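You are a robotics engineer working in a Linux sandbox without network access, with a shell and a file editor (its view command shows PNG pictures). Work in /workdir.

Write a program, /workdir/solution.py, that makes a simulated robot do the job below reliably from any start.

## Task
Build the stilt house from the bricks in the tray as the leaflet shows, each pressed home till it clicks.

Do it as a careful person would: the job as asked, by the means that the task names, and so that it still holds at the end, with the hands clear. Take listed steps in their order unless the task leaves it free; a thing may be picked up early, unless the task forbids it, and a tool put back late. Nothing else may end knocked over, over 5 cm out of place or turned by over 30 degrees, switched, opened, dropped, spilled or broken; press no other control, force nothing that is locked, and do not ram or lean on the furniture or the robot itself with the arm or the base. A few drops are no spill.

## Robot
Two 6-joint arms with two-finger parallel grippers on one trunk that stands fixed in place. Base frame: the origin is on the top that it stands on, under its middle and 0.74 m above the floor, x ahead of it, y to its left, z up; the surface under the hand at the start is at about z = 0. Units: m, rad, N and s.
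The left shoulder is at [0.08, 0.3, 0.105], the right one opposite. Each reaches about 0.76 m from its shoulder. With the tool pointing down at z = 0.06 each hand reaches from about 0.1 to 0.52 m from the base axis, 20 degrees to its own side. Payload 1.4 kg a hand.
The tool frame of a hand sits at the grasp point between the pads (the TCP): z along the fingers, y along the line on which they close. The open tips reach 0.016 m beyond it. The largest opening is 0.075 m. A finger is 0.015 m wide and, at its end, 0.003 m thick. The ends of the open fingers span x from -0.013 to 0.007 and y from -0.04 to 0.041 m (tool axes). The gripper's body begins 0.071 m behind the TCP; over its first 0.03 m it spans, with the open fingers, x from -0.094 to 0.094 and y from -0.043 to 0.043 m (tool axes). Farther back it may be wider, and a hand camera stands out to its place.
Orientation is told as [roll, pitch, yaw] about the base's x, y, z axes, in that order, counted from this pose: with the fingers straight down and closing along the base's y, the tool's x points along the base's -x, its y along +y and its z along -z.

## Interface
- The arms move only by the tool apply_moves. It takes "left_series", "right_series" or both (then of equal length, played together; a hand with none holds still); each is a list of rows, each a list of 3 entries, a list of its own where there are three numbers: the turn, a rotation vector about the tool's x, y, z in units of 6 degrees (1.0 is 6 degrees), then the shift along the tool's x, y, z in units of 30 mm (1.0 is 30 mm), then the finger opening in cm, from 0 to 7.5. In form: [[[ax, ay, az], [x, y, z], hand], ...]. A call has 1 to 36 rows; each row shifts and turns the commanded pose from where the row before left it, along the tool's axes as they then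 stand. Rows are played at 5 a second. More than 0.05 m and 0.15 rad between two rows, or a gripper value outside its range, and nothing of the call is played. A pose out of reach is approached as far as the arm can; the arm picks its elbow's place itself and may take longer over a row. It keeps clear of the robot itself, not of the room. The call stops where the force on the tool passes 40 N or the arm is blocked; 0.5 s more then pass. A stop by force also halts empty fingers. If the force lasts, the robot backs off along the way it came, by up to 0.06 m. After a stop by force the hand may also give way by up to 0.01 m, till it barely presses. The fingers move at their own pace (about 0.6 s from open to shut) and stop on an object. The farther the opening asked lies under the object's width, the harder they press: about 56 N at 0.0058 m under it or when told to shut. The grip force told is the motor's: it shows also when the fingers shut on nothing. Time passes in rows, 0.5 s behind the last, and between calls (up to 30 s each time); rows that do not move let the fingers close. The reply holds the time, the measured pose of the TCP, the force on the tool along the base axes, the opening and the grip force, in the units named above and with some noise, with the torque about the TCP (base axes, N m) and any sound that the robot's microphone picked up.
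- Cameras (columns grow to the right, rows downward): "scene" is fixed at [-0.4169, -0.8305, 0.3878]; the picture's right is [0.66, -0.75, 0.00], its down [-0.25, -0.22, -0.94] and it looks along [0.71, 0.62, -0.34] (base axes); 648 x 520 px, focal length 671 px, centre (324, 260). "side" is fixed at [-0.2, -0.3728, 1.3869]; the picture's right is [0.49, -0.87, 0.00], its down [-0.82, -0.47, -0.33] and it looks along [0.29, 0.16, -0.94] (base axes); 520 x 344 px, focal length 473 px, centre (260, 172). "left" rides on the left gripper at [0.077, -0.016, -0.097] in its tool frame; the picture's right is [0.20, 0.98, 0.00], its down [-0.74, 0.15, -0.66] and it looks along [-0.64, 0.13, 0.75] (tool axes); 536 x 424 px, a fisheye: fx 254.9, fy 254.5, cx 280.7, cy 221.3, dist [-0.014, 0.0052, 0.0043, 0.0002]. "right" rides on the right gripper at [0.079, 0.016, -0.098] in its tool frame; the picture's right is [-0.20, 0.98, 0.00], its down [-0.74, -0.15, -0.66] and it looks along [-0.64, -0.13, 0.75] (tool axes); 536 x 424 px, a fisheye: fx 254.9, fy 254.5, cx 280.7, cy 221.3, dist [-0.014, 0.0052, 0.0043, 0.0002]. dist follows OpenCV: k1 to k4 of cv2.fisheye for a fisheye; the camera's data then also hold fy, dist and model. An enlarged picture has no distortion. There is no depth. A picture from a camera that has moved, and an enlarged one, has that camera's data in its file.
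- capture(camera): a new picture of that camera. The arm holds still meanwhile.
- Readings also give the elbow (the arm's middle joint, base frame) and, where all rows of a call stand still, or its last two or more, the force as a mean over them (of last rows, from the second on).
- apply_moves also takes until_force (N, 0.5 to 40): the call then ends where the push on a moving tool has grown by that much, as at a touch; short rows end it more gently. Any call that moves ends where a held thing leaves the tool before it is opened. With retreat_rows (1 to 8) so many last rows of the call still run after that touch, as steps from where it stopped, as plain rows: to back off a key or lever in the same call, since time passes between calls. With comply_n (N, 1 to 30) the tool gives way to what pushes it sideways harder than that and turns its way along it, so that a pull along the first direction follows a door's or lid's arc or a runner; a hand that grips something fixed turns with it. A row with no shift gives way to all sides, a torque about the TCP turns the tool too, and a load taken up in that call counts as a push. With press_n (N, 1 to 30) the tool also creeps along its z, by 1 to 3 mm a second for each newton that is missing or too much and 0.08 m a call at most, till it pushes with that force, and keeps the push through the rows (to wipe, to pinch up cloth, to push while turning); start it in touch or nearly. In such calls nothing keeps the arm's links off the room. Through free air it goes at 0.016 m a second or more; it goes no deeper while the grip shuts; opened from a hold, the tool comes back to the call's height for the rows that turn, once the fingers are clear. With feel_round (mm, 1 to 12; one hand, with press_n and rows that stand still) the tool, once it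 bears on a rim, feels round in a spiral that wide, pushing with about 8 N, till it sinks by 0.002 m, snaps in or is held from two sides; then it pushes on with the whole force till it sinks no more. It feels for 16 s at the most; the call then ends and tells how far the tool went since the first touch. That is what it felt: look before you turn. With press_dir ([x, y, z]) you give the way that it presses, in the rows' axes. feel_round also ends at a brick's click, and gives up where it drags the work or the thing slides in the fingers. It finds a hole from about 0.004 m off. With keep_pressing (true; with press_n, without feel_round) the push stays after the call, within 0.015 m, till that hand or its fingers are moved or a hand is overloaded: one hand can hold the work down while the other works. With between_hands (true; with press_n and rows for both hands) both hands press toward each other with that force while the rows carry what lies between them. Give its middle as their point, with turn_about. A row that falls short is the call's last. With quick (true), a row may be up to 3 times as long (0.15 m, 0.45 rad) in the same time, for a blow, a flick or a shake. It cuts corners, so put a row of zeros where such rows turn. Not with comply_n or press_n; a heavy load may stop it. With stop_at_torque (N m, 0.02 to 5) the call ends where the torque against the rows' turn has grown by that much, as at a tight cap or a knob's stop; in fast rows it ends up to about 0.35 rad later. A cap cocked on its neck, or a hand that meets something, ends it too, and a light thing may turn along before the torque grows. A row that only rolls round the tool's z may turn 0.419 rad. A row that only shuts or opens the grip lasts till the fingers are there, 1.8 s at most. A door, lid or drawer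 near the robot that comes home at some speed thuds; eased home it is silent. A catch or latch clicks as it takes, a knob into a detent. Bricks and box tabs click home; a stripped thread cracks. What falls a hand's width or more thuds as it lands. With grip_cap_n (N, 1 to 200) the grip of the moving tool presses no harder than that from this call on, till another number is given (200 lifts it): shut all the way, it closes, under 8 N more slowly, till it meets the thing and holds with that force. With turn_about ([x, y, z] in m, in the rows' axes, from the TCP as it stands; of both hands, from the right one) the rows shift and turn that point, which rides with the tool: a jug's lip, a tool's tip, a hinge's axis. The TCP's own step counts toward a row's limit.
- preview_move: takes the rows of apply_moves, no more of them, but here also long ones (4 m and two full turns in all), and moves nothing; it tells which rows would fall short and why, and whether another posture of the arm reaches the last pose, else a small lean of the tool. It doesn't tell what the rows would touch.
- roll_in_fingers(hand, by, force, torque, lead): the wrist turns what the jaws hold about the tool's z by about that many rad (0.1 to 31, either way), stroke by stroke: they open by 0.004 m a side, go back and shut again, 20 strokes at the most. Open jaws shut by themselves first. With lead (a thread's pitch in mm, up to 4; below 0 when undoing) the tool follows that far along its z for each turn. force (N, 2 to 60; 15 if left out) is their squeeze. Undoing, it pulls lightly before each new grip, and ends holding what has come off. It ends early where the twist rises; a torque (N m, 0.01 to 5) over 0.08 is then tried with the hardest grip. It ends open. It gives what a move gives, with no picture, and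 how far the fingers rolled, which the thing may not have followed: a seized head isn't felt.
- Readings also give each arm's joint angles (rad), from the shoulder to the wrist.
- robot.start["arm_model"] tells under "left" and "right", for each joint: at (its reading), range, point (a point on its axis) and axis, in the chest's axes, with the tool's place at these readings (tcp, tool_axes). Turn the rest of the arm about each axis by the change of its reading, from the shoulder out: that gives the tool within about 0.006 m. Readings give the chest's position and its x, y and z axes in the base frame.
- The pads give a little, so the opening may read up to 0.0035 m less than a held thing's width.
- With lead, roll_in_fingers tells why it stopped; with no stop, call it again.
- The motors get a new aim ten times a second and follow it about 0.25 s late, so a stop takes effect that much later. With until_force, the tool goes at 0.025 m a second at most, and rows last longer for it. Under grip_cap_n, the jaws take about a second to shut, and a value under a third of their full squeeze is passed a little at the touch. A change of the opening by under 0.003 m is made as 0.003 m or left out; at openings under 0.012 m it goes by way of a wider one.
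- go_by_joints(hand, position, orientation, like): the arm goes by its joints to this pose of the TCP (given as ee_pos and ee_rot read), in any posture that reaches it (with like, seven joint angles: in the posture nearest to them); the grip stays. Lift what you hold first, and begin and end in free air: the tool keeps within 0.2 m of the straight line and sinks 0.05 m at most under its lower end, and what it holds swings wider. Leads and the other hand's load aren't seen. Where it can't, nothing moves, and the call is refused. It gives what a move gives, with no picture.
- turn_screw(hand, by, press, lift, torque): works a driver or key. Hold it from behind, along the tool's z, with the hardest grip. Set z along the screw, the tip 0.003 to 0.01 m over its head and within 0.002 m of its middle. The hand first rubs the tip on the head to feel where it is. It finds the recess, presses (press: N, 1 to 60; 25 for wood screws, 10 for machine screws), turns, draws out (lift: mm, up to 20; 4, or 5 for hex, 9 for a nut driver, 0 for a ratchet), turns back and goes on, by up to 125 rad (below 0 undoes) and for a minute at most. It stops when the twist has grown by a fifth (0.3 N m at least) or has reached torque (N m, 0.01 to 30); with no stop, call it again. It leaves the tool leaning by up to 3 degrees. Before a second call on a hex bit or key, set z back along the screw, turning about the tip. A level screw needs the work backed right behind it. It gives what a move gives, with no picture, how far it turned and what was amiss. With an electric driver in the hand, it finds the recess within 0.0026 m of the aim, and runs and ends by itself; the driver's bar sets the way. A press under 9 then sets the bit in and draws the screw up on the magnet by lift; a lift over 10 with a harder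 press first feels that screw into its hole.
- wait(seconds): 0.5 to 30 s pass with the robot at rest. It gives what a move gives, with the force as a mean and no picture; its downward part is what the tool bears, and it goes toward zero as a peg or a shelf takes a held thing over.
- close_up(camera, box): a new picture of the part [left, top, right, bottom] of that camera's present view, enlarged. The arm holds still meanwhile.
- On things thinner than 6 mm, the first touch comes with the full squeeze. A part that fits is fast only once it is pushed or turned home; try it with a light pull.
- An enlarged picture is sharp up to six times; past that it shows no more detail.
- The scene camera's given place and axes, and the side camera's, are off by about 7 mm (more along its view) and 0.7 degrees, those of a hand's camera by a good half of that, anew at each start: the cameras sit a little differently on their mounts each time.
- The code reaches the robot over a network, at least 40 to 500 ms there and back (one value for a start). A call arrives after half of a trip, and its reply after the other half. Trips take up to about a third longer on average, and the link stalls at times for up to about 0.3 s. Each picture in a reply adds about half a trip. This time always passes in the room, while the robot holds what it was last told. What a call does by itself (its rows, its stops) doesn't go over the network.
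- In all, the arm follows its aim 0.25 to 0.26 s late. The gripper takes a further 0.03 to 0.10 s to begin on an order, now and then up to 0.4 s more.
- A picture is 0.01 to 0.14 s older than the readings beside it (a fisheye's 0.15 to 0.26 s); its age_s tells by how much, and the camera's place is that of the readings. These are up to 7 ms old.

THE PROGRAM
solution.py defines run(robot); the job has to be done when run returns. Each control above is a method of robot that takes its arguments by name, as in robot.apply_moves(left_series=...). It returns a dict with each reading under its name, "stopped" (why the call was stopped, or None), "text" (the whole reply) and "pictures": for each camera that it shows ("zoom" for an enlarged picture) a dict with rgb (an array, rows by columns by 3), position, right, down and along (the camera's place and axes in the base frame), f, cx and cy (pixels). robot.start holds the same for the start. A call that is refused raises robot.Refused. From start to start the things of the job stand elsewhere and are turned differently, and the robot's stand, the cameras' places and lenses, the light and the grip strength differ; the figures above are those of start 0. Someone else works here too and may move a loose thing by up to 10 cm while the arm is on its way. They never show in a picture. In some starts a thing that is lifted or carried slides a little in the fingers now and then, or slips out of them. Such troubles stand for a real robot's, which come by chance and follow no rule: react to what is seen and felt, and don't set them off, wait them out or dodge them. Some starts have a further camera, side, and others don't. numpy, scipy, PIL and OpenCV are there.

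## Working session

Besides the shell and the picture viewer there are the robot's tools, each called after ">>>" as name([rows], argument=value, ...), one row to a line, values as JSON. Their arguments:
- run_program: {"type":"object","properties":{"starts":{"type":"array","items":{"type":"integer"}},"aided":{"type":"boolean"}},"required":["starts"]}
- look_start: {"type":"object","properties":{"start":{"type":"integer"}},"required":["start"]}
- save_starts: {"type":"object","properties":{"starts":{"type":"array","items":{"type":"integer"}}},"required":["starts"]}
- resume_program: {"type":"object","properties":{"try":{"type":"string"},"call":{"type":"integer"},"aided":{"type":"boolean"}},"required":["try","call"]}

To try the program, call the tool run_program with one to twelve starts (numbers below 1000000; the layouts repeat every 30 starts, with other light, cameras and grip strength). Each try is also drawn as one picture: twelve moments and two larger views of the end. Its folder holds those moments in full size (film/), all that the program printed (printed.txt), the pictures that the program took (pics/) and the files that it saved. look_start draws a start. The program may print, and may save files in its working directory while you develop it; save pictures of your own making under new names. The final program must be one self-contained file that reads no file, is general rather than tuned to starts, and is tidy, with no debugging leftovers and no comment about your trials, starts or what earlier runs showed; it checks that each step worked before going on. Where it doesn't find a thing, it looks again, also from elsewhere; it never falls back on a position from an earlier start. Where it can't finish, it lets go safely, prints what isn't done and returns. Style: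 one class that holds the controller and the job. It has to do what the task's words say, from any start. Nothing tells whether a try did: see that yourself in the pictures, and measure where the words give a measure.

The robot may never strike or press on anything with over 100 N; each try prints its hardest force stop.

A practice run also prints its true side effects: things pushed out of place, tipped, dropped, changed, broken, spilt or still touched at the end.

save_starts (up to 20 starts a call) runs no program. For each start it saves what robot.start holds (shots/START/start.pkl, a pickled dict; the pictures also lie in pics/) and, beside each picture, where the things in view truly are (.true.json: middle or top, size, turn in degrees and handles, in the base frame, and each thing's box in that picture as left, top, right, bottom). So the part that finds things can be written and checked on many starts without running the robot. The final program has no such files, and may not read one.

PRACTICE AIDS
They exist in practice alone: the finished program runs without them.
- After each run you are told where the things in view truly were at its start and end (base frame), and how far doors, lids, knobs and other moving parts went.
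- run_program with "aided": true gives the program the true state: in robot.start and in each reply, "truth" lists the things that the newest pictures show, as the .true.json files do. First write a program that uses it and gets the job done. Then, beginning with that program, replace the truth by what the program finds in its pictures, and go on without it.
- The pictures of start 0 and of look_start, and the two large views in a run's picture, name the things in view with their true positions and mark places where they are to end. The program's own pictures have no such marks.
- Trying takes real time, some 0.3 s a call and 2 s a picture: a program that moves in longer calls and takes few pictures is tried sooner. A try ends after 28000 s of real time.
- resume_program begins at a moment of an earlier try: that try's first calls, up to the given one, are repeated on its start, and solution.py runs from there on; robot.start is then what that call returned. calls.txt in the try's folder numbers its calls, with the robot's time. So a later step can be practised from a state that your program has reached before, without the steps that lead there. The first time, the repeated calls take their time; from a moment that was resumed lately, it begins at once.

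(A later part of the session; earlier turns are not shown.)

```bash
cd /workdir && cat plan.py
```

```text
from see import *

TABLE = box((-1, 2), (-2, 2), (-0.1, 0))
# Loose parts may stand anywhere below this; hands travel above it.
CLUTTER = box((-1, 2), (-2, 2), (-0.1, 0.046))
FORCES, HARDEST = (6, 12, 18, 24, 29, 33), 33.5


def hand_pose(point, low, turn, lean):
    """The tool's pose with its pads over a point and its tips at a height, leaning toward its camera."""
    R = rz(turn) @ ry(-lean) @ DOWN
    tip = np.r_[point[:2] + 0.005 * R[:2, 2], low + 0.0065 * abs(np.sin(lean))]
    return pose(R, tip - TIP * R[:, 2])


def stud_grip(shape, along, turn, lean, cost):
    """A grip across a plate's rows of studs, which needs no room beside the plate."""
    T = hand_pose(np.array([along, 0]), PLATE + 0.0016, turn, np.radians(lean))
    return NS(T=T, width=2 * (shape.studs[-1, 1] + STUD_RADIUS), cost=cost + abs(lean) / 30, on_studs=True)


def building_grips(kind):
    """The ways to hold a part while it is pressed home: the tool's pose in its frame, the width and a cost."""
    shape, grips = SHAPES[kind], []

    def add(across, x, low, cost, leans=(0, 14)):
        for turn in (0, np.pi):
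            for lean in leans:
                T = hand_pose(np.array([x, 0]), low, turn + np.pi / 2 * (across == "x"), np.radians(lean))
                grips.append(NS(T=T, width=2 * shape.half[int(across == "y")], cost=cost + abs(lean) / 30, on_studs=False))

    if kind in ("brown", "blue"):
        for across in "xy":
            add(across, 0, 0.0095, 0, (0, 14, 27))
    elif kind == "grey":
        add("y", -0.004, 0.0085, 0)
        add("y", 0.001, 0.0085, 0, (27,))
    elif kind == "red":
        add("y", 0.003, 0.003, 0)
    elif shape.window:
        add("y", 0, shape.height - 0.01, 0)
        add("x", 0, shape.height - 0.012, 0.8)
    else:
        add("y", 0, 0.0015, 0)
        grips += [stud_grip(shape, 0, turn, 0, 1.5) for turn in (0, np.pi)]
    return grips


def carrying_grips(shape, lying, leans):
    """The ways to take up a part as it lies, in the same form."""
    centre, corners, grips = apply(lying, shape.centre), apply(lying, shape.corners), []
    floor, top = corners[:, 2].min(), corners[:, 2].max() - STUD_HEIGHT * upright(lying)
    low = floor + max(0.0015, (top - floor - 0.011) * (0.3 if shape.slope else 1))
    for axis in (0, 1):
        if abs(lying[2, axis]) > 0.2 or shape.half[axis] > 0.033:
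            continue
        turn = np.arctan2(lying[1, axis], lying[0, axis]) - np.pi / 2
        way = rz(turn)[:, 0]
        room = max(0, np.ptp(corners @ way) / 2 - 0.01)
        for along in {a for a in (0, 0.005, -0.005, 0.018, -0.018, room, -room) if abs(a) <= room}:
            for lean in leans:
                for flip in (0, np.pi):
                    T = hand_pose(centre + along * way, 0.0015 + floor if shape.slope and axis == 0 else low, turn + flip, np.radians(lean))
                    cost = 25 * abs(along) + abs(lean) / 40 + 0.3 * (shape.half[axis] > 0.03) + 0.5 * (shape.slope and axis == 0)
                    grips.append(NS(T=inverse(lying) @ T, width=2 * shape.half[axis], cost=cost, on_studs=False))
    if upright(lying) and shape.height == PLATE:
        for along in (0, PITCH, -PITCH):
            grips += [stud_grip(shape, along, turn, lean, 2 + 25 * abs(along)) for turn in (0, np.pi) for lean in (0, 14, -14)]
    return sorted(grips, key=lambda grip: grip.cost)


def better_rests(shape, lying, grip):
    """The poses over the origin in which a lying part in this grip can be let go, to end upright or nearer to it."""
    axis, poses = grip.T[:3, 1], []
    for rest in (T for rest in shape.rests for T in alike(shape, rest)):
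        if rest[2, 2] > lying[2, 2] + 0.5 and abs(rest[2, :3] @ axis) < 0.1:
            for short in (0, 0.2, -0.2):
                T = centred(shape, rest @ pose(rotation(short * axis)))
                if -(T @ grip.T)[2, 2] > 0.55 and apply(T @ grip.T, [(-0.094, 0, -0.046), (0.1, 0, -0.085)])[:, 2].min() > 0.004:
                    poses.append(T)
                    break
    return poses


def footholds(built):
    """The points of a house where the fingertips can stand on two or four treads, each with the span that they bridge."""
    return [((a + b) / 2, b - a) for shape, place in built for a, b in combinations(apply(place, shape.treads), 2)
            if norm(b - a) < 1.5 * PITCH and abs(b[2] - a[2]) < 1e-4 and np.prod((b - a)[:2]) > -1e-6]


def cheapest(plans):
    return min(filter(None, plans), key=lambda plan: plan.cost, default=None)


def bearing(arm, point):
    """The direction of a point from an arm's foot."""
    return np.arctan2(*(point - foot(arm.side))[1::-1])


class Planner(Seer):
    # ------------------------------------------------------------ planning

    def fixtures(self):
        return ROBOT + [(shape, self.tray) for shape in RIMS + [LEAFLET] if self.tray is not None]

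    def things(self, but=None):
        """All that a hand has to keep clear of, except the table and the tray's floor."""
        return self.fixtures() + self.house() + self.loose(but)

    def posture(self, arm, T, room=0.05):
        """The posture for a tool pose if the arm has room to spare there."""
        if joint_room(backward(arm.side, T)) > room - 0.2:
            q = joints_for(arm, T)
            if joint_room(q) > room:
                return q

    def above(self, arm, T, rise):
        """The posture with the tool raised over T; it leans outward where the wrist can't keep it as it is."""
        T, tilt = shift(z=rise) @ T, rotation(-0.015 * rz(bearing(arm, T[:3, 3]))[:, 1])
        for _ in range(50):
            q = self.posture(arm, T, 0.03)
            if q is not None:
                return q
            T = pose(tilt @ T[:3, :3], T[:3, 3])
        raise RuntimeError("a place is out of reach")

    def hand_at(self, arm, T, opening):
        """Balls that stand for the hand."""
        return moved_balls(T, arm.points[:, :4] + np.outer(arm.points[:, 4], (0, opening / 2, 0, 0)))

    def room(self, arm, q, solids, enough=0.015):
        """How far the hand and what it holds are from solids, and from the robot, at a posture."""
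        tool, held = true_tool(arm.side, q, arm.errors), arm.held
        balls = self.hand_at(arm, tool, held.width if held else max(arm.width, arm.opening))
        if held:
            balls = np.vstack([balls, moved_balls(tool @ held.T, outline_points(held.shape))])
        return min(clearance(balls, solids, enough), own_room(arm.side, q) + enough)

    def reach(self, arm, T, width, solids, gaps, floor=0):
        """How the empty hand can be at T round a thing of this width: the opening and a cost, or None."""
        q = self.posture(arm, T)
        if q is None or own_room(arm.side, q) < 0.003 or self.posture(arm, shift(z=0.008) @ T, 0.03) is None:
            return None
        if clearance(self.hand_at(arm, T, width), solids + [(TABLE, shift(z=floor))], 0.004) < 0.0007:
            return None
        gaps = np.minimum(gaps, (0.075 - width) / 2)
        rooms = [min(g, clearance(self.hand_at(arm, T, width + 2 * g), solids, 0.006)) for g in gaps]
        best = int(np.argmax(rooms))
        if rooms[best] < 0.0009:
            return None
        cost = 0.003 / rooms[best] + 0.08 / joint_room(q) + 0.2 * abs(q[5]) + 100 * max(0, 0.015 - own_room(arm.side, q))
        return NS(q=q, opening=width + 2 * gaps[best], cost=cost + self.doubt * self.random.random())

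    def ways_in(self, arm, kind, place, built, base, others):
        """The good grips with which an arm can set a part into its place, each with the part's pose there."""
        ways, house = [], placed(built, base)
        for grip in building_grips(kind):
            for T in alike(SHAPES[kind], place):
                tool = base @ T @ grip.T
                how = self.reach(arm, tool, grip.width, self.fixtures() + house + others,
                                 (0.0017,) if grip.on_studs else (0.005, 0.0035, 0.002))
                if how:
                    eye = inverse(tool @ arm.mount)
                    points = apply(eye @ base @ T, SHAPES[kind].corners)
                    blind = np.any([hidden(shape, eye @ P, points) for shape, P in house], 0).mean()
                    pushing = how.q + HARDEST * leverage(arm.side, how.q, (0, 0, TIP)) * GIVE
                    tight = 150 * max(0, 0.015 - own_room(arm.side, pushing)) + 40 * max(0, 0.03 - joint_room(pushing))
                    cost = grip.cost + how.cost + 4 * blind + 10 * (blind > 0.5) + tight
                    ways.append(NS(arm=arm, shape=SHAPES[kind], grip=grip, place=T, opening=how.opening, cost=cost))
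        ways.sort(key=lambda way: way.cost)
        return [way for way in ways if way.cost < ways[0].cost + 1.5]

    def ways_to_press(self, arm, shape, place, middle):
        """Ways to stand the fingertips on the house over a built part, from a point of it outward."""
        spots = [(point, span) for point, span in footholds(self.built)
                 for x, y, z in [apply(inverse(place), point)] if z > 0.005 and (np.abs((x, y)) < shape.half).all()]
        for point, span in sorted(spots, key=lambda spot: norm((spot[0] - middle)[:2]) - 0.01 * spot[0][2]):
            ways = []
            for turn, lean in product(np.arange(4) * np.pi / 2, (0, 0.2)):
                T, opening = hand_pose(point, point[2], turn, lean), 0.013 * (abs(span @ rz(turn)[:, 1]) > PITCH / 2)
                how = self.reach(arm, self.base @ shift(z=0.002) @ T, opening, self.things(), (0.001,))
                if how:
                    ways.append(NS(T=T, point=point, opening=opening, cost=how.cost + 10 * lean))
            if ways:
                yield cheapest(ways)

    def choose_front(self):
        """Turn the plan on the square base so that every step is within easy reach."""
        def cost(base):
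            built, total = self.built[:1], 0
            for kind, place in HOUSE:
                ways = self.ways_in(self.right, kind, place, built, base, [])
                total, built = total + (ways[0].cost if ways else 30), built + [(SHAPES[kind], place)]
            return total

        self.base = min(alike(SHAPES["green"], self.base), key=cost)

    def way_to_take(self, arm, part, grip, T=None):
        T, gaps = part.T if T is None else T, (0.004, 0.003) if grip.on_studs else (0.007, 0.005, 0.0035, 0.0025)
        floor = self.floor(T[:3, 3])
        return self.reach(arm, shift(z=floor - lowest(part.shape, T)) @ T @ grip.T, grip.width, self.things(part), gaps, floor)

    def arms_for(self, part):
        """The arms that haven't yet tried twice to take a part where it lies."""
        names = [name for name, point in self.tried if norm(point - part.T[:3, 3]) < 0.02]
        return [arm for arm in self.arms if names.count(arm.name) < 2]

    def plan_direct(self, parts, ways):
        """The best part to take and set in at once: the part, the way in and the opening for taking it."""
        plans = []
        for part in parts:
            for way in ways if upright(part.T) else ():
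                how = any(arm is way.arm for arm in self.arms_for(part)) and self.way_to_take(way.arm, part, way.grip)
                if how:
                    plans.append(NS(part=part, arm=way.arm, grip=way.grip, way=way, opening=how.opening, cost=way.cost + how.cost))
        return cheapest(plans)

    def free_spots(self, part, shunned):
        """Points in and before the tray where a part has room, the roomiest and nearest first."""
        solids, spots = self.things(part), []
        for point in apply(self.tray, [(x, y, 0) for x in np.arange(-0.25, 0.12, 0.02) for y in np.arange(-0.35, 0.36, 0.02)]):
            point[2] = self.floor(point)
            room = clearance(np.array([np.r_[point[:2], point[2] + 0.002, 0]]), solids, 0.09)
            room = min(room, clearance(np.array([np.r_[point[:2], TRAY + 0.002, 0.025]]), self.house() + shunned, 0.09))
            if room > part.shape.half.min() + 0.008 and point[0] > 0.11:
                spots.append((norm(point - part.T[:3, 3]) * 2 - 20 * min(room - norm(part.shape.half), 0.02) + 0.3 * (point[2] == 0), point))
        return [point for _, point in sorted(spots, key=lambda spot: spot[0])]

    def ways_to_carry(self, part, righting=False, lying=None):
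        """The best few ways for each arm to take a part up, each with a pose in which it can be let go."""
        shape, lying, takes = part.shape, part.T if lying is None else lying, []
        grips = carrying_grips(shape, lying, (38, 44, 50, -32, -38, -44) if righting else (0, 15, -15, 30, -25, 44))
        for arm in self.arms_for(part):
            found = (NS(arm=arm, grip=grip, rest=rest, opening=how.opening, cost=grip.cost + how.cost + 0.5 * (arm is self.left) - 3 * rest[2, 2])
                     for grip in grips for rest in (better_rests(shape, lying, grip) if righting else [centred(shape, lying)])
                     for how in [self.way_to_take(arm, part, grip, lying)] if how)
            takes += islice(found, 8)
        return sorted(takes, key=lambda take: take.cost)

    def moves(self, part, takes, ways=(), shunned=()):
        """Plans for setting a part down elsewhere, if need be so that one of these ways in can take it from there."""
        outline, solids, plans = outline_points(part.shape), self.things(part), []
        for point in self.free_spots(part, list(shunned)) if takes else ():
            for turn in np.arange(0, 2 * np.pi, np.pi / 6):
                spot = pose(rz(turn), point)
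                handy = [take for take in takes if joint_room(backward(take.arm.side, spot @ take.rest @ take.grip.T)) > 0.05]
                if not handy or ways and not any(joint_room(backward(way.arm.side, spot @ handy[0].rest @ way.grip.T)) > 0.1 for way in ways):
                    continue
                if clearance(moved_balls(spot @ handy[0].rest, outline), solids) < 0.009:
                    continue
                after = [way.cost + how.cost for way in ways[:4] for how in [self.way_to_take(way.arm, part, way.grip, spot @ handy[0].rest)] if how]
                for take in handy if after or not ways else ():
                    there = self.way_to_take(take.arm, part, take.grip, spot @ take.rest)
                    if there:
                        plans.append(NS(part=part, arm=take.arm, grip=take.grip, way=None, opening=take.opening, spot=spot @ take.rest,
                                        release=there.opening, cost=take.cost + there.cost + min(after, default=0)))
                        break
            if len(plans) > 15:
                break
        return plans

    def plan_righting(self, part):
        """How to turn a lying part toward upright, or else to lay it anew so that this can be done."""
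        return (cheapest(self.moves(part, self.ways_to_carry(part, True)))
                or cheapest(move for move in self.moves(part, self.ways_to_carry(part)) if self.ways_to_carry(part, True, move.spot)))

    def ways_for(self, kind, place):
        return (self.ways_in(self.right, kind, place, self.built, self.base, self.loose())
                or self.ways_in(self.left, kind, place, self.built, self.base, self.loose()))

    def plan_step(self, kind, place):
        """What to do next for a step: set a part in, or else set it down where and as it can be taken better."""
        ways, parts = self.ways_for(kind, place), [part for part in self.parts if part.kind == kind]
        return ways and (self.plan_direct(parts, ways)
                         or cheapest(move for part in parts if upright(part.T) for move in self.moves(part, self.ways_to_carry(part), ways))
                         or cheapest(self.plan_righting(part) for part in parts if not upright(part.T)))

    def plan_clearing(self, kind, place):
        """How to move a part that stands in the way of a step."""
        points = [part.T[:3, 3] for part in self.parts if part.kind == kind]
        if points and not self.ways_for(kind, place):
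            points = [(self.base @ place)[:3, 3]]
        pairs = [(norm((part.T[:3, 3] - point)[:2]) - norm(part.shape.half), part, point) for part in self.parts for point in points]
        for away, part, point in sorted(pairs, key=lambda pair: pair[0]):
            if away < 0.09 and norm(part.T[:3, 3] - point) > 0:
                plan = cheapest(self.moves(part, self.ways_to_carry(part), shunned=[(drum(*point[:2], 0.08, (0, 0.1)), EYE)]))
                if plan:
                    return plan
```

```bash
cd /workdir && sed -n 1,330p geo.py
```

```text
from contextlib import suppress
from itertools import combinations, islice, product
from types import SimpleNamespace as NS

import cv2
import numpy as np
from scipy.optimize import least_squares
from scipy.spatial import ConvexHull

# ---------------------------------------------------------------- rigid motions

EYE = np.eye(4)
DOWN = np.diag([-1.0, 1.0, -1.0])


def rx(a):
    c, s = np.cos(a), np.sin(a)
    return np.array([[1, 0, 0], [0, c, -s], [0, s, c]])


def ry(a):
    c, s = np.cos(a), np.sin(a)
    return np.array([[c, 0, s], [0, 1, 0], [-s, 0, c]])


def rz(a):
    c, s = np.cos(a), np.sin(a)
    return np.array([[c, -s, 0], [s, c, 0], [0, 0, 1]])


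def rotation(vector):
    return cv2.Rodrigues(np.array(vector, float))[0]


def rotvec(R):
    v = np.array([R[2, 1] - R[1, 2], R[0, 2] - R[2, 0], R[1, 0] - R[0, 1]]) / 2
    s, c = np.linalg.norm(v), (R[0, 0] + R[1, 1] + R[2, 2] - 1) / 2
    if c < -0.99:
        return cv2.Rodrigues(np.ascontiguousarray(R[:3, :3]))[0].ravel()
    return v * np.arctan2(s, c) / s if s > 1e-9 else v


def pose(R=EYE[:3, :3], p=(0, 0, 0)):
    T = np.eye(4)
    T[:3, :3], T[:3, 3] = R, p
    return T


def shift(x=0.0, y=0.0, z=0.0):
    return pose(p=(x, y, z))


def inverse(T):
    return pose(T[:3, :3].T, -T[:3, :3].T @ T[:3, 3])


def apply(T, points):
    return np.asarray(points) @ T[:3, :3].T + T[:3, 3]


def nudge(x):
    """The pose for a small turn x[:3] and shift x[3:]."""
    return pose(rotation(x[:3]), x[3:])


def gap(A, B):
    """The turn and shift that lead from pose A to pose B, in A's axes."""
    D = inverse(A) @ B
    return np.r_[rotvec(D), D[:3, 3]]


def heading(T):
    return np.arctan2(T[1, 0], T[0, 0])


def levelled(T):
    return pose(rz(heading(T)), T[:3, 3])


def upright(T):
    return T[2, 2] > 0.96


def norm(v):
    return np.linalg.norm(v, axis=-1)


# ---------------------------------------------------------------- shapes

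PITCH, BRICK, PLATE, PLAY = 0.016, 0.0192, 0.0064, 0.0002
STUD_HEIGHT, STUD_RADIUS, HOLE_RADIUS, WALL = 0.0045, 0.0046, 0.0028, 0.0032
TRAY, RIM, TRAY_HALF = 0.004, 0.011, np.array([0.132, 0.37])
WINDOW_SIDE, WINDOW_SILL, WINDOW_LINTEL = 0.005, 0.006, 0.006


def planes_of(corners):
    return np.unique(ConvexHull(corners).equations.round(7), axis=0)


def line_points(a, b, step=0.0015):
    a, b = np.array(a, float), np.array(b, float)
    n = max(2, int(norm(b - a) / step))
    return a + (np.arange(n)[:, None] + 0.5) / n * (b - a), np.tile((b - a) / norm(b - a), (n, 1))


def rests_of(corners, centre, turns):
    """The poses in which a shape can lie on the level z = 0 with its centre over the origin, upright first."""
    rests = []
    for plane in sorted(planes_of(corners), key=lambda p: p[2]):
        axis = np.cross(plane[:3], (0, 0, -1)) + (1e-9, 0, 0)
        T = pose(rotation(axis / norm(axis) * np.arccos(np.clip(-plane[2], -1, 1))))
        T = shift(*-apply(T, centre)[:2], -plane[3]) @ T
        feet = apply(T, corners)
        stable = ConvexHull(feet[feet[:, 2] < 3e-4, :2]).equations[:, 2].max() < -0.13 * apply(T, centre)[2]
        if stable and not any(norm(rz(2 * np.pi * k / turns) @ T[2, :3] - R[2, :3]) < 0.2 for k in range(turns) for R in rests):
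            rests.append(T)
    return rests


def straight_edges(lines):
    return [np.c_[points, along, 0 * points] for points, along in (line_points(*line) for line in lines)]


def round_edges(centres, z, radius, count, bright=0):
    t = (np.arange(count) + 0.5) * 2 * np.pi / count
    out, along = np.c_[np.cos(t), np.sin(t), 0 * t], np.c_[-np.sin(t), np.cos(t), 0 * t]
    return [np.c_[out * radius + (x, y, z), along, bright * out] for x, y in centres]


def grid_points(nx, ny):
    return PITCH * np.array([(i - (nx - 1) / 2, j - (ny - 1) / 2) for i in range(nx) for j in range(ny)])


def ring(points):
    return list(zip(points, points[1:] + points[:1]))


def make_shape(nx, ny, height, slope=0, window=False):
    """A brick of nx by ny studs about the middle of its underside; a slope falls toward +x, to that height.

    edges holds points on the edges that show from above, each with its tangent and, where one side of the edge is
    known to be the brighter, the way to that side. fallen is the same shape with those that show when it isn't upright.
    treads are the points, on the studs and the slope, where a fingertip can stand.
    """
    a, b, rim = nx * PITCH / 2 - PLAY, ny * PITCH / 2 - PLAY, height + STUD_HEIGHT
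    top = [(a, slope), (PITCH - nx * PITCH / 2, height)] if slope else [(a, height)]
    profile = [(-a, 0), (a, 0)] + top + [(-a, height)]
    w, lo, hi = a - WINDOW_SIDE, WINDOW_SILL, height - WINDOW_LINTEL
    outlines = [profile] + [[(-w, lo), (w, lo), (w, hi), (-w, hi)]] * window
    body = straight_edges([((x, -b, z), (x, b, z)) for x, z in profile]
                          + [line for outline in outlines for y in (-b, b) for line in ring([(x, y, z) for x, z in outline])])
    studs = grid_points(nx, ny)[:ny if slope else None]
    tops = [(x + i * STUD_RADIUS, y + j * STUD_RADIUS, rim) for x, y in studs for i, j in ((1, 0), (-1, 0), (0, 1), (0, -1))]
    above = (round_edges(studs, rim, STUD_RADIUS, 14, -1) + round_edges(studs, rim, HOLE_RADIUS, 12, 1)
             + round_edges(studs, height, STUD_RADIUS, 10, 1))
    beside = round_edges(studs, rim, STUD_RADIUS, 14) + straight_edges([((x, y, height), (x, y, z)) for x, y, z in tops])
    below = straight_edges(ring([(i * (a - WALL), j * (b - WALL), 0) for i, j in ((1, 1), (1, -1), (-1, -1), (-1, 1))]))
    below += round_edges(grid_points(nx - 1, max(1, ny - 1)), 0, PITCH / np.sqrt(4 if ny == 1 else 2) - STUD_RADIUS, 20)
    corners = np.array([(x, y, z) for x, z in profile for y in (-b, b)])
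    hull, centre, turns = np.vstack([corners, tops]), np.array([0, 0, height / 2]), 1 if slope else 4 if nx == ny else 2
    hull = hull[ConvexHull(hull).vertices]
    treads = [(x, y, rim if i < len(studs) else np.interp(x - 0.006, *np.transpose(top[::-1]))) for i, (x, y) in enumerate(grid_points(nx, ny))]
    facts = dict(treads=treads, corners=hull, planes=planes_of(corners), studs=studs, half=np.array([a, b]), height=height, centre=centre,
                 rests=rests_of(hull, centre, turns), turns=turns, slope=slope > 0, window=window)
    return NS(edges=np.vstack(body + above), fallen=NS(edges=np.vstack(body + beside + below), **facts), **facts)


SHAPES = {
    "green": make_shape(8, 8, PLATE),
    "brown": make_shape(2, 2, BRICK),
    "beige": make_shape(6, 3, PLATE),
    "white": make_shape(4, 1, 2 * BRICK, window=True),
    "yellow": make_shape(4, 1, 2 * BRICK, window=True),
    "red": make_shape(3, 4, BRICK, slope=0.007),
    "black": make_shape(4, 2, PLATE),
    "grey": make_shape(2, 2, BRICK, slope=0.0073),
    "blue": make_shape(2, 2, BRICK),
}
# Lightness, redness and yellowness of the kinds against what they lie on, then that itself; and their spreads.
COLOURS = np.array([(-1.28, -1.0, 0.04), (-1.29, 0.38, 0.37), (-0.29, 0.06, 0.27), (-0.05, -0.06, -0.16),
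                    (-0.55, 0.35, 1.39), (-0.84, 1.47, 0.8), (-1.55, -0.1, -0.33), (-0.52, -0.06, -0.22),
                    (-1.02, -0.55, -1.43), (0, 0, 0)], np.float32)
COLOUR_SPREADS = np.array([(0.4, 0.3, 0.15), (0.3, 0.13, 0.24), (0.3, 0.06, 0.09), (0.22, 0.05, 0.07),
                           (0.35, 0.12, 0.35), (0.35, 0.35, 0.25), (0.27, 0.07, 0.12), (0.22, 0.05, 0.07),
                           (0.35, 0.2, 0.35), (0.35, 0.05, 0.06)], np.float32)

# The outline of the finger on the tool's +y side as the hand camera sees it; y counts from its pad.
FINGER_OUTLINE = 1e-3 * np.array([(6.7, 21.6, -45), (6.6, 7.7, -11.2), (6.7, 2.9, 16), (6.7, 0, 16),
                                  (-5.9, 0, 16), (-32.6, 0.9, -15)])
# Cuts through that finger: z, its front and back along x, its thickness.
FINGER_CUTS = 1e-3 * np.array([(16, 6.7, -5.9, 2.9), (-11.2, 6.7, -29.5, 7.7), (-33, 6.7, -52, 16.6),
                               (-46, 6.7, -94, 22), (-62, 6.7, -94, 23)])
TIP = 0.016


def solid(corners):
    return NS(corners=np.array(corners), planes=planes_of(corners), studs=())


def box(xs, ys, zs):
    return solid([(x, y, z) for x in xs for y in ys for z in zs])


def drum(x, y, radius, zs):
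    return solid([(x + radius * np.cos(a), y + radius * np.sin(a), z) for a in np.arange(10) * np.pi / 5 for z in zs])


# The robot's pole and the feet of its arms.
ROBOT = [(shape, EYE) for shape in [drum(0, 0, 0.056, (0, 0.045)), drum(0, 0, 0.044, (0, 0.11)), drum(-0.02, 0, 0.04, (0, 0.3))]
         + [drum(0.06, y, 0.052, (0, 0.15)) for y in (-0.3, 0.3)]
         + [box((0.022, 0.098), (y - 0.102, y + 0.102), (0, 0.003)) for y in (-0.3, 0.3)]]
# In the tray's frame: its rim, and the leaflet's stand, which leans back behind it.
RIMS = ([box(side * TRAY_HALF[0] + np.array([-0.004, 0.004]), TRAY_HALF[1] * np.array([-1, 1]), (0, 0.01)) for side in (1, -1)]
        + [box(TRAY_HALF[0] * np.array([-1, 1]), side * TRAY_HALF[1] + np.array([-0.004, 0.004]), (0, 0.01)) for side in (1, -1)])
LEAFLET = solid([(x, y, z) for x, z in ((0.145, 0), (0.285, 0.275), (0.33, 0)) for y in (-0.21, 0.24)])


def lowest(shape, T):
    return apply(T, shape.corners)[:, 2].min()


def centred(shape, T):
    """A pose shifted so that the shape stands on the level z = 0 with its centre over the origin."""
    return shift(*-apply(T, shape.centre)[:2], -lowest(shape, T)) @ T


def alike(shape, T):
    """The poses of a shape that can't be told from T."""
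    return [T @ pose(rz(2 * np.pi * k / shape.turns)) for k in range(shape.turns)]


def settled(shape, T):
    """The pose in which a shape comes to rest when it is let go at T."""
    rest = max((R for rest in shape.rests for R in alike(shape, rest)), key=lambda R: R[2, :3] @ T[2, :3])
    return pose(rz(heading(T @ inverse(rest))), (*apply(T, shape.centre)[:2], lowest(shape, T))) @ rest


def finger_edges(width):
    edges = []
    for side in (1, -1):
        outline = (FINGER_OUTLINE + (0, width / 2, 0)) * (1, side, 1)
        outward = [(0, side, 0), (0, side, 0), (1, 0, 1), (0, -side, 0), (0, -side, 0)]
        for a, b, out in zip(outline, outline[1:], outward):
            p, t = line_points(a, b, 0.001)
            edges.append(np.c_[p, t, np.tile(out, (len(p), 1))])
    return np.vstack(edges)


def finger_solids(width, grow=0.001):
    """Convex pieces that hold the fingers and the gripper's body, in the tool frame."""
    pieces = [[(x, y, z) for x in (0.008, -0.096) for y in (-0.045, 0.045) for z in (-0.056, -0.2)]]
    for side in (1, -1):
        for pair in zip(FINGER_CUTS, FINGER_CUTS[1:]):
            pieces.append([(x, side * (width / 2 + y), z + grow) for z, front, back, thick in pair
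                           for x in (front + grow, back - grow) for y in (-grow, thick + grow)])
    return [solid(corners) for corners in pieces]


def hand_points(side):
    """Points that stand for a hand: x, y, z in the tool frame, a radius, and the finger (1, -1 or 0) that carries each."""
    points = []
    for z in np.r_[np.arange(0.016, -0.015, -0.003), np.arange(-0.02, -0.063, -0.007)]:
        front, back, thick = (np.interp(-z, -FINGER_CUTS[:, 0], column) for column in FINGER_CUTS.T[1:])
        xs = np.linspace(back, front, int((front - back) / (0.003 + 0.15 * (TIP - z))) + 2)
        points += [(x, finger * y, z, 0.04 * max(0, -z), finger) for x in xs for y in (0, thick) for finger in (1, -1)]
    points += [(x, y, -0.062, 0.01, 0) for x in np.linspace(-0.088, 0, 6) for y in np.linspace(-0.04, 0.04, 6)]
    points += [(x, y, -0.08, 0.016, 0) for x in (-0.08, -0.044, -0.008) for y in (-0.03, 0, 0.03)]
    points += [(0.081, 0.016 * side, -0.101, 0.023, 0), (0.05, 0.012 * side, -0.11, 0.012, 0), (0.025, 0.008 * side, -0.118, 0.012, 0)]
    return np.array(points + [(-0.044, 0, z, 0.045, 0) for z in (-0.115, -0.145, -0.175)])


def outline_points(shape):
    """Points with no radius on a shape's edges."""
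    return np.pad(np.vstack([shape.corners, shape.edges[~shape.edges[:, 6:].any(1), :3][::4]]), ((0, 0), (0, 1)))


def moved_balls(T, balls):
    return np.c_[apply(T, balls[:, :3]), balls[:, 3]]


def clearance(balls, solids, enough=0.02):
    """How far balls (x, y, z, radius) stay from (shape, pose) solids, up to what is enough."""
    radii = balls[:, 3:]
    low, high, least = (balls[:, :3] - radii).min(0), (balls[:, :3] + radii).max(0), enough
    for shape, T in solids:
        corners = apply(T, shape.corners)
        start, end = corners.min(0) - least, corners.max(0) + least
        if least < -0.001 or (start > high).any() or (end < low).any():
            continue
        near = balls[((balls[:, :3] + radii > start) & (balls[:, :3] - radii < end)).all(1)]
        if len(near):
            local = (near[:, :3] - T[:3, 3]) @ T[:3, :3]
            away = (local @ shape.planes[:, :3].T + shape.planes[:, 3]).max(1)
            if len(shape.studs):
                first, last = shape.studs[0], shape.studs[-1]
                stud = np.clip(first + np.round((local[:, :2] - first) / PITCH) * PITCH, first, last)
                above = np.abs(local[:, 2] - shape.height) - STUD_HEIGHT
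                away = np.minimum(away, np.maximum(norm(local[:, :2] - stud) - STUD_RADIUS, above))
            least = min(least, (away - near[:, 3]).min())
    return least


def hidden(shape, T, points):
    """Which points a shape at T hides from an eye at the origin."""
    back = inverse(T)
    local, eye = apply(back, points), back[:3, 3]
    planes = shape.planes
    at_eye, at_point = planes[:, :3] @ eye + planes[:, 3] + 5e-5, local @ planes[:, :3].T + planes[:, 3] + 5e-5
    out = ~((at_eye >= 0) & (at_point >= 0)).any(1)
    at_point = at_point[out]
    t = at_eye / (at_eye - at_point + 1e-12)
    out[out] = (np.where((at_eye > 0) & (at_point < 0), t, 0).max(1)
                < np.where((at_eye < 0) & (at_point > 0), t, 1).min(1))
    if len(shape.studs):
        ray = local - eye
        t = (np.array([shape.height, shape.height + STUD_HEIGHT - 5e-5]) - eye[2]) / (ray[:, 2:] + 1e-12)
        lo, hi = np.clip(t.min(1), 0, 1), np.clip(t.max(1), 0, 1)
        start, run = eye[:2] + lo[:, None] * ray[:, :2], (hi - lo)[:, None] * ray[:, :2]
        i = np.flatnonzero((hi > lo) & ~out & (np.abs(start) < shape.half + 0.01).all(1))
        to_stud, run = shape.studs[None] - start[i, None], run[i, None]
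        s = np.clip((to_stud * run).sum(2) / ((run ** 2).sum(2) + 1e-14), 0, 1)
        out[i] = (norm(to_stud - s[..., None] * run) < STUD_RADIUS - 5e-5).any(1)
    return out


def moved_edges(T, edges):
    R = T[:3, :3].T
    return np.c_[apply(T, edges[:, :3]), edges[:, 3:6] @ R, edges[:, 6:] @ R]
```

```bash
cd /workdir && sed -n 330,603p geo.py
```

```text
# ---------------------------------------------------------------- pictures

def project(picture, points):
    """Pixels of points given in the camera's frame."""
    x, y, z = np.moveaxis(np.asarray(points), -1, 0)
    if "dist" in picture:
        r = np.hypot(x, y) + 1e-12
        t = np.arctan2(r, z)
        scale = t * (1 + sum(k * t ** (2 * i + 2) for i, k in enumerate(picture["dist"]))) / r
    else:
        scale = 1 / np.maximum(z, 1e-6)
    return np.stack([picture["cx"] - 0.5 + picture["f"] * x * scale,
                     picture["cy"] - 0.5 + picture.get("fy", picture["f"]) * y * scale], -1)


def sample(image, pixels):
    pixels = pixels.astype(np.float32)
    return cv2.remap(image, pixels[..., 0], pixels[..., 1], cv2.INTER_LINEAR, borderMode=cv2.BORDER_REPLICATE)


def make_patch(view, centre, radius, scale):
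    """The part of a view round a point, as if seen head-on at so many pixels a metre."""
    aim = apply(inverse(view.camera), centre)
    ahead = aim / norm(aim)
    right = np.cross((0, 1, 0), ahead)
    right /= norm(right)
    R = np.c_[right, np.cross(ahead, right), ahead]
    half, f = int(radius * scale), scale * norm(aim)
    grid = (np.arange(2 * half) + 0.5 - half) / f
    pixels = project(view.picture, np.stack(np.broadcast_arrays(grid[None], grid[:, None], 1.0), -1) @ R.T)
    source = view.picture["rgb"].astype(np.float32)
    shrink = norm(pixels[half, half + 1] - pixels[half, half])
    source = cv2.GaussianBlur(source, (0, 0), max(0.6, 0.8 * shrink))
    valid = ((pixels > 1) & (pixels < np.array(source.shape[1::-1]) - 2)).all(-1)
    rgb = sample(source, pixels)
    valid = cv2.erode(valid.astype(np.uint8), np.ones((7, 7), np.uint8), borderValue=0)
    return NS(camera=view.camera @ pose(R), lens=dict(f=f, cx=half, cy=half), rgb=rgb, tones=tones_of(rgb), valid=valid,
              scale=scale, cache={})


def seen_edges(patch, edges, T, solids):
    """Those edge points of a model at T that lie in the patch and that no (shape, pose) hides."""
    back = inverse(patch.camera)
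    points = apply(back @ T, edges[:, :3])
    pixels = np.clip(project(patch.lens, points), 0, len(patch.valid) - 1).astype(int)
    keep = np.flatnonzero((patch.valid[pixels[:, 1], pixels[:, 0]] > 0) & (points[:, 2] > 0.02))
    for shape, place in solids:
        keep = keep[~hidden(shape, back @ place, points[keep])]
    return edges[keep]


def edge_pixels(patch, edges, T):
    """Pixels of edge points, their normals (toward the brighter side) and whether that side is known."""
    e = moved_edges(inverse(patch.camera) @ T, edges)
    pixels = project(patch.lens, e[:, :3])
    along = project(patch.lens, e[:, :3] + 1e-4 * e[:, 3:6]) - pixels
    normals = along[:, ::-1] * (-1, 1) / (norm(along)[:, None] + 1e-12)
    side = ((project(patch.lens, e[:, :3] + 1e-4 * e[:, 6:]) - pixels) * normals).sum(1)
    return pixels, normals * np.where(side < 0, -1, 1)[:, None], edges[:, 6:].any(1)


def saturate(contrast):
    return contrast / (contrast + 0.12)


def find_edges(patch, pixels, normals, signed, reach):
    """Offset and strength of the likeliest edge along each normal."""
    steps = np.arange(-reach - 2, reach + 3)
    line = pixels[:, None] + steps[:, None] * normals[:, None]
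    across = normals[:, None, ::-1] * (1, -1)
    profile = sum(sample(patch.tones, line + k * across) for k in (-1.5, 0, 1.5)) / 3
    slope = profile[:, 2:] - profile[:, :-2]
    strength = np.where(signed[:, None], np.maximum(slope[..., 0], -0.25 * slope[..., 0]), norm(slope))
    inner = strength[:, 1:-1]
    score = ((inner >= strength[:, :-2]) & (inner > strength[:, 2:])) * saturate(inner)
    score = score * np.exp(-0.5 * (steps[2:-2] / (0.6 * reach)) ** 2)
    i, j = np.arange(len(pixels)), score.argmax(1)
    a, b, c = strength[i, j], strength[i, j + 1], strength[i, j + 2]
    found = score[i, j] > 0
    return (steps[j + 2] + 0.5 * (a - c) / np.minimum(a - 2 * b + c, -1e-6)) * found, b * found


def refine(sights, T, prior, spread, reaches=(5, 4, 3, 2, 2)):
    """Fit a model's pose to the edges in one or more (patch, edge points).

    spread tells how far the pose may lie from prior: three turns and three shifts, in its axes.
    """
    stiffness = 4 / np.square(spread)
    for reach in reaches:
        matches = []
        for patch, edges in sights:
            pixels, normals, signed = edge_pixels(patch, edges, T)
            offsets, strength = find_edges(patch, pixels, normals, signed, reach)
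            matches.append((normals, (pixels * normals).sum(1) + offsets, saturate(strength) * (strength > 0.02)))
        for _ in range(3):
            A, b, merits = np.zeros((6, 6)), stiffness * gap(T, prior), []
            for (patch, edges), (normals, wanted, trust) in zip(sights, matches):
                to_camera = inverse(patch.camera) @ T
                points = apply(to_camera, edges[:, :3])
                miss = wanted - (project(patch.lens, points) * normals).sum(1)
                pull = np.c_[normals, -(normals * points[:, :2]).sum(1) / points[:, 2]]
                pull = patch.lens["f"] / points[:, 2:] * pull @ to_camera[:3, :3]
                J = np.c_[np.cross(edges[:, :3], pull), pull]
                weighted = J.T * trust / (1 + (miss / (0.3 * reach)) ** 2)
                A, b = A + weighted @ J, b + weighted @ miss
                merits.append(trust * np.exp(-0.5 * (miss / 0.8) ** 2))
            T = T @ nudge(np.linalg.solve(A + np.diag(stiffness), b))
    merits = np.concatenate(merits)
    return NS(T=T, score=merits.mean(), merits=merits, information=A / 4, count=len(merits))


def responses(patch, margin):
    """Half-size maps of how well an edge fits each pixel: 16 signed directions, then 8 unsigned."""
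    if margin not in patch.cache:
        small = cv2.resize(patch.tones, None, fx=0.5, fy=0.5, interpolation=cv2.INTER_AREA)
        gx, gy = cv2.Sobel(small, -1, 1, 0) / 4, cv2.Sobel(small, -1, 0, 1) / 4
        grey, full = np.hypot(gx[..., 0], gy[..., 0]) + 1e-4, np.sqrt((gx ** 2 + gy ** 2).sum(2)) + 1e-4
        angles = np.arange(16) * np.pi / 8
        maps = [np.maximum((gx[..., 0] * np.cos(a) + gy[..., 0] * np.sin(a)) / grey, 0) ** 3 * saturate(grey)
                for a in angles]
        maps += [(norm(gx * np.cos(a) + gy * np.sin(a)) / full) ** 4 * saturate(full) for a in angles[:8]]
        valid = patch.valid[::2, ::2]
        maps = [cv2.GaussianBlur(m, (0, 0), 0.8) - 0.8 * cv2.GaussianBlur(m, (0, 0), 5) for m in maps]
        patch.cache[margin] = np.array([np.pad(m * valid, margin) for m in maps], np.float32)
    return patch.cache[margin]


def slide(patch, edges, T, reach):
    """Shift a model across the patch to where its edges fit best: the score and the pose."""
    margin = int(reach * patch.scale / 2)
    maps = responses(patch, margin)
    edges = edges[::max(1, len(edges) // 400)]
    pixels, normals, signed = edge_pixels(patch, edges, T)
    bins = np.round(np.arctan2(normals[:, 1], normals[:, 0]) * 8 / np.pi).astype(int)
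    bins = np.where(signed, bins % 16, 16 + bins % 8)
    cells = np.clip(np.round(pixels / 2 - 0.25), 0, len(patch.valid) // 2 - 1).astype(int)
    total = np.zeros((2 * margin + 1,) * 2, np.float32)
    for k, (x, y) in zip(bins, cells):
        total += maps[k, y:y + 2 * margin + 1, x:x + 2 * margin + 1]
    row, column = np.unravel_index(total.argmax(), total.shape)
    depth = apply(inverse(patch.camera) @ T, edges[:, :3].mean(0))[2]
    step = patch.camera[:3, :2] @ (np.array([column, row]) - margin) * 2 * depth / patch.lens["f"]
    return total.max() / len(edges), shift(*step) @ T


def tones_of(rgb):
    """Lightness, redness and yellowness, on a log scale."""
    r, g, b = np.moveaxis(np.log(rgb + 20.0), -1, 0)
    return np.stack([np.log(rgb.mean(-1) + 20), 1.2 * (r - g), 0.7 * (r + g) - 1.4 * b], -1).astype(np.float32)


def cover(view, solids):
    """The pixels of a view that these (shape, pose) fill."""
    mask = np.zeros(view.picture["rgb"].shape[:2], np.uint8)
    for shape, T in solids:
        corners = apply(inverse(view.camera) @ T, shape.corners)
        corners = corners[corners[:, 2] > 0]
        if len(corners) > 2:
            pixels = np.clip(project(view.picture, corners), -5000, 5000)
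            cv2.fillConvexPoly(mask, cv2.convexHull(pixels.round().astype(np.int32)), 1)
    return mask


def usable(view, solids=()):
    """The pixels of a view that show neither the hand, these solids nor the lens's rim."""
    picture = view.picture
    free = 1 - cover(view, view.hand + list(solids))
    free[[0, -1]] = free[:, [0, -1]] = 0
    if "dist" in picture:
        free &= cv2.circle(0 * free, (int(picture["cx"]), int(picture["cy"])), int(picture["f"]), 1, -1)
    return cv2.erode(free, np.ones((7, 7), np.uint8))


def on_level(view, pixels, z):
    """Where the rays through these pixels meet a level plane."""
    picture = view.picture
    u = (np.reshape(pixels, (-1, 2)) + 0.5 - (picture["cx"], picture["cy"])) / (picture["f"], picture.get("fy", picture["f"]))
    if "dist" in picture:
        u = cv2.fisheye.undistortPoints(u[None], np.eye(3), np.array(picture["dist"], float))[0]
    rays = np.c_[u, np.ones(len(u))] @ view.camera[:3, :3].T
    return view.camera[:3, 3] + rays * (z - view.camera[2, 3]) / np.minimum(rays[:, 2:], -0.05)


def colour_names(view, free):
    """For each pixel the number of the kind whose colour it has."""
    tones = tones_of(cv2.GaussianBlur(view.picture["rgb"], (0, 0), 1.0))
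    busy = cv2.GaussianBlur(cv2.cornerMinEigenVal(tones[..., 0].copy(), 7, ksize=3), (0, 0), 2) > 0.03 ** 2
    plain, ground = (free > 0) & ~busy, np.median(tones[free > 0], 0)
    for tolerance in ((1.1, 0.15, 0.3), (0.4, 0.08, 0.1)):
        weight = plain * (np.abs(tones - ground) < tolerance).all(2)
        sums = cv2.resize(np.dstack([tones * weight[..., None], weight]).astype(np.float32), None, fx=0.25, fy=0.25,
                          interpolation=cv2.INTER_AREA)
        sums = cv2.GaussianBlur(sums, (0, 0), 4) + 0.03 * cv2.GaussianBlur(sums, (0, 0), 12)
        ground = cv2.resize(sums[..., :3] / (sums[..., 3:] + 1e-9), free.shape[::-1])
    costs = [(((tones - ground - colour) / spread) ** 2).sum(2) + np.log(spread).sum()
             for colour, spread in zip(COLOURS, COLOUR_SPREADS)]
    return np.argmin(costs, 0)


def blobs(mask, least):
    """The outlines of a mask's patches of at least so many pixels, the largest first."""
    mask = mask.astype(np.uint8)
    for operation, size in ((cv2.MORPH_OPEN, 3), (cv2.MORPH_CLOSE, 5), (cv2.MORPH_OPEN, 7)):
        mask = cv2.morphologyEx(mask, operation, cv2.getStructuringElement(cv2.MORPH_ELLIPSE, (size, size)))
    outlines = cv2.findContours(mask, cv2.RETR_EXTERNAL, cv2.CHAIN_APPROX_NONE)[0]
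    return sorted((o[:, 0] for o in outlines if cv2.contourArea(o) >= least), key=cv2.contourArea, reverse=True)


def greens(view, solids=()):
    tones = tones_of(cv2.GaussianBlur(view.picture["rgb"], (0, 0), 0.8))
    return (tones[..., 1] < -0.2) * (tones[..., 2] > -0.45) * usable(view, solids)


def green_patches(view):
    """Outlines of the green patches that have about the base plate's size, each with a pose for it."""
    found = []
    for outline in blobs(greens(view), 300):
        flat = on_level(view, outline, 0.01)[:, :2].astype(np.float32)
        middle, size, angle = cv2.minAreaRect(flat)
        misfit = np.abs(np.log(np.array(size) / 0.13 + 1e-6)).sum() + 2 - 2 * cv2.contourArea(flat) / (np.prod(size) + 1e-9)
        if misfit < 1.2:
            found.append((misfit, outline, pose(rz(np.radians(angle)), (*middle, TRAY))))
    return [f[1:] for f in sorted(found, key=lambda f: f[0])]


def fit_outline(view, shape, outline, guess):
    """The pose near a guess at which a shape has this outline in the picture."""
    t = np.arange(48) * np.pi / 24
    ways = np.array([np.cos(t), np.sin(t)])
    size = view.picture["f"] / norm(guess[:3, 3] - view.camera[:3, 3]) * 0.001

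    def misses(x):
        pixels = project(view.picture, apply(inverse(view.camera) @ guess @ nudge(x), shape.corners))
        return np.r_[((pixels @ ways).max(0) - (outline @ ways).max(0) - 0.7) / size, x / (0.06, 0.06, 0.1, 0.05, 0.05, 0.02)]

    return guess @ nudge(least_squares(misses, np.zeros(6), loss="cauchy", x_scale=0.01).x)


def find_tray(views, inside):
    """The pose of the tray round the base plate's middle, with x toward its far side.

    Seen from above, each of its sides is a bright ridge at which the colour changes.
    """
    cell, count = 0.002, 340
    steps = cell * np.arange(-count, count + 1)
    grid = np.stack(np.broadcast_arrays(inside[0] + steps, inside[1] + steps[:, None], RIM), -1)
    total, weights = 0, 0.05
    for view in views:
        points, free, tones = apply(inverse(view.camera), grid), usable(view), tones_of(view.picture["rgb"])
        pixels, steep = project(view.picture, points), view.camera[2, 3] / norm(points)
        light, redness, _ = cv2.split(cv2.GaussianBlur(sample(tones, pixels), (0, 0), 1))
        ridges = np.minimum(cv2.morphologyEx(light, cv2.MORPH_TOPHAT, np.ones((6, 6))), 0.12)
        weight = (cv2.erode(sample(free, pixels), np.ones((5, 5))) * (steep > 0.3) * steep ** 2)[..., None]
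        total, weights = total + weight * np.dstack([ridges, redness, 0 * light + 1]), weights + weight
    ridges, redness, seen = cv2.split((total / weights).astype(np.float32))
    redness = np.clip(redness - seen * np.median(redness[seen > 0.8]), -0.13, 0.13)
    (a, b), (c, d) = np.round([TRAY_HALF / cell, (TRAY_HALF - 0.05) / cell]).astype(int)

    def best_at(degrees):
        turned = cv2.warpAffine(np.dstack([ridges, redness]), cv2.getRotationMatrix2D((count, count), degrees, 1), ridges.shape)
        sides = []
        for axis, run, away in ((1, (1, 2 * b), a), (0, (2 * a, 1), b)):
            line, hue = cv2.split(cv2.blur(turned, run))
            line = np.clip(line - np.maximum(np.roll(line, 4, axis), np.roll(line, -4, axis)), 0, 0.05)
            change = np.abs(sum(np.roll(hue, k, axis) - np.roll(hue, -k, axis) for k in (3, 5, 7))) / 3
            line = (cv2.GaussianBlur(line, (0, 0), 1.5) + 0.005) * (change + 0.01)
            sides += [np.roll(line, k, axis)[count - d:count + d, count - c:count + c] for k in (away, -away)]
        _, score, _, at = cv2.minMaxLoc(np.prod(sides, 0, float))
        return score, degrees, cell * (at[0] - c), cell * (at[1] - d)

    rough = max(map(best_at, np.arange(-75, 75, 1.0)))[1]
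    _, degrees, x, y = max(map(best_at, rough + np.arange(-0.8, 0.9, 0.2)))
    return pose(rz(np.radians(degrees)), (*inside[:2], 0)) @ shift(x, y)
```

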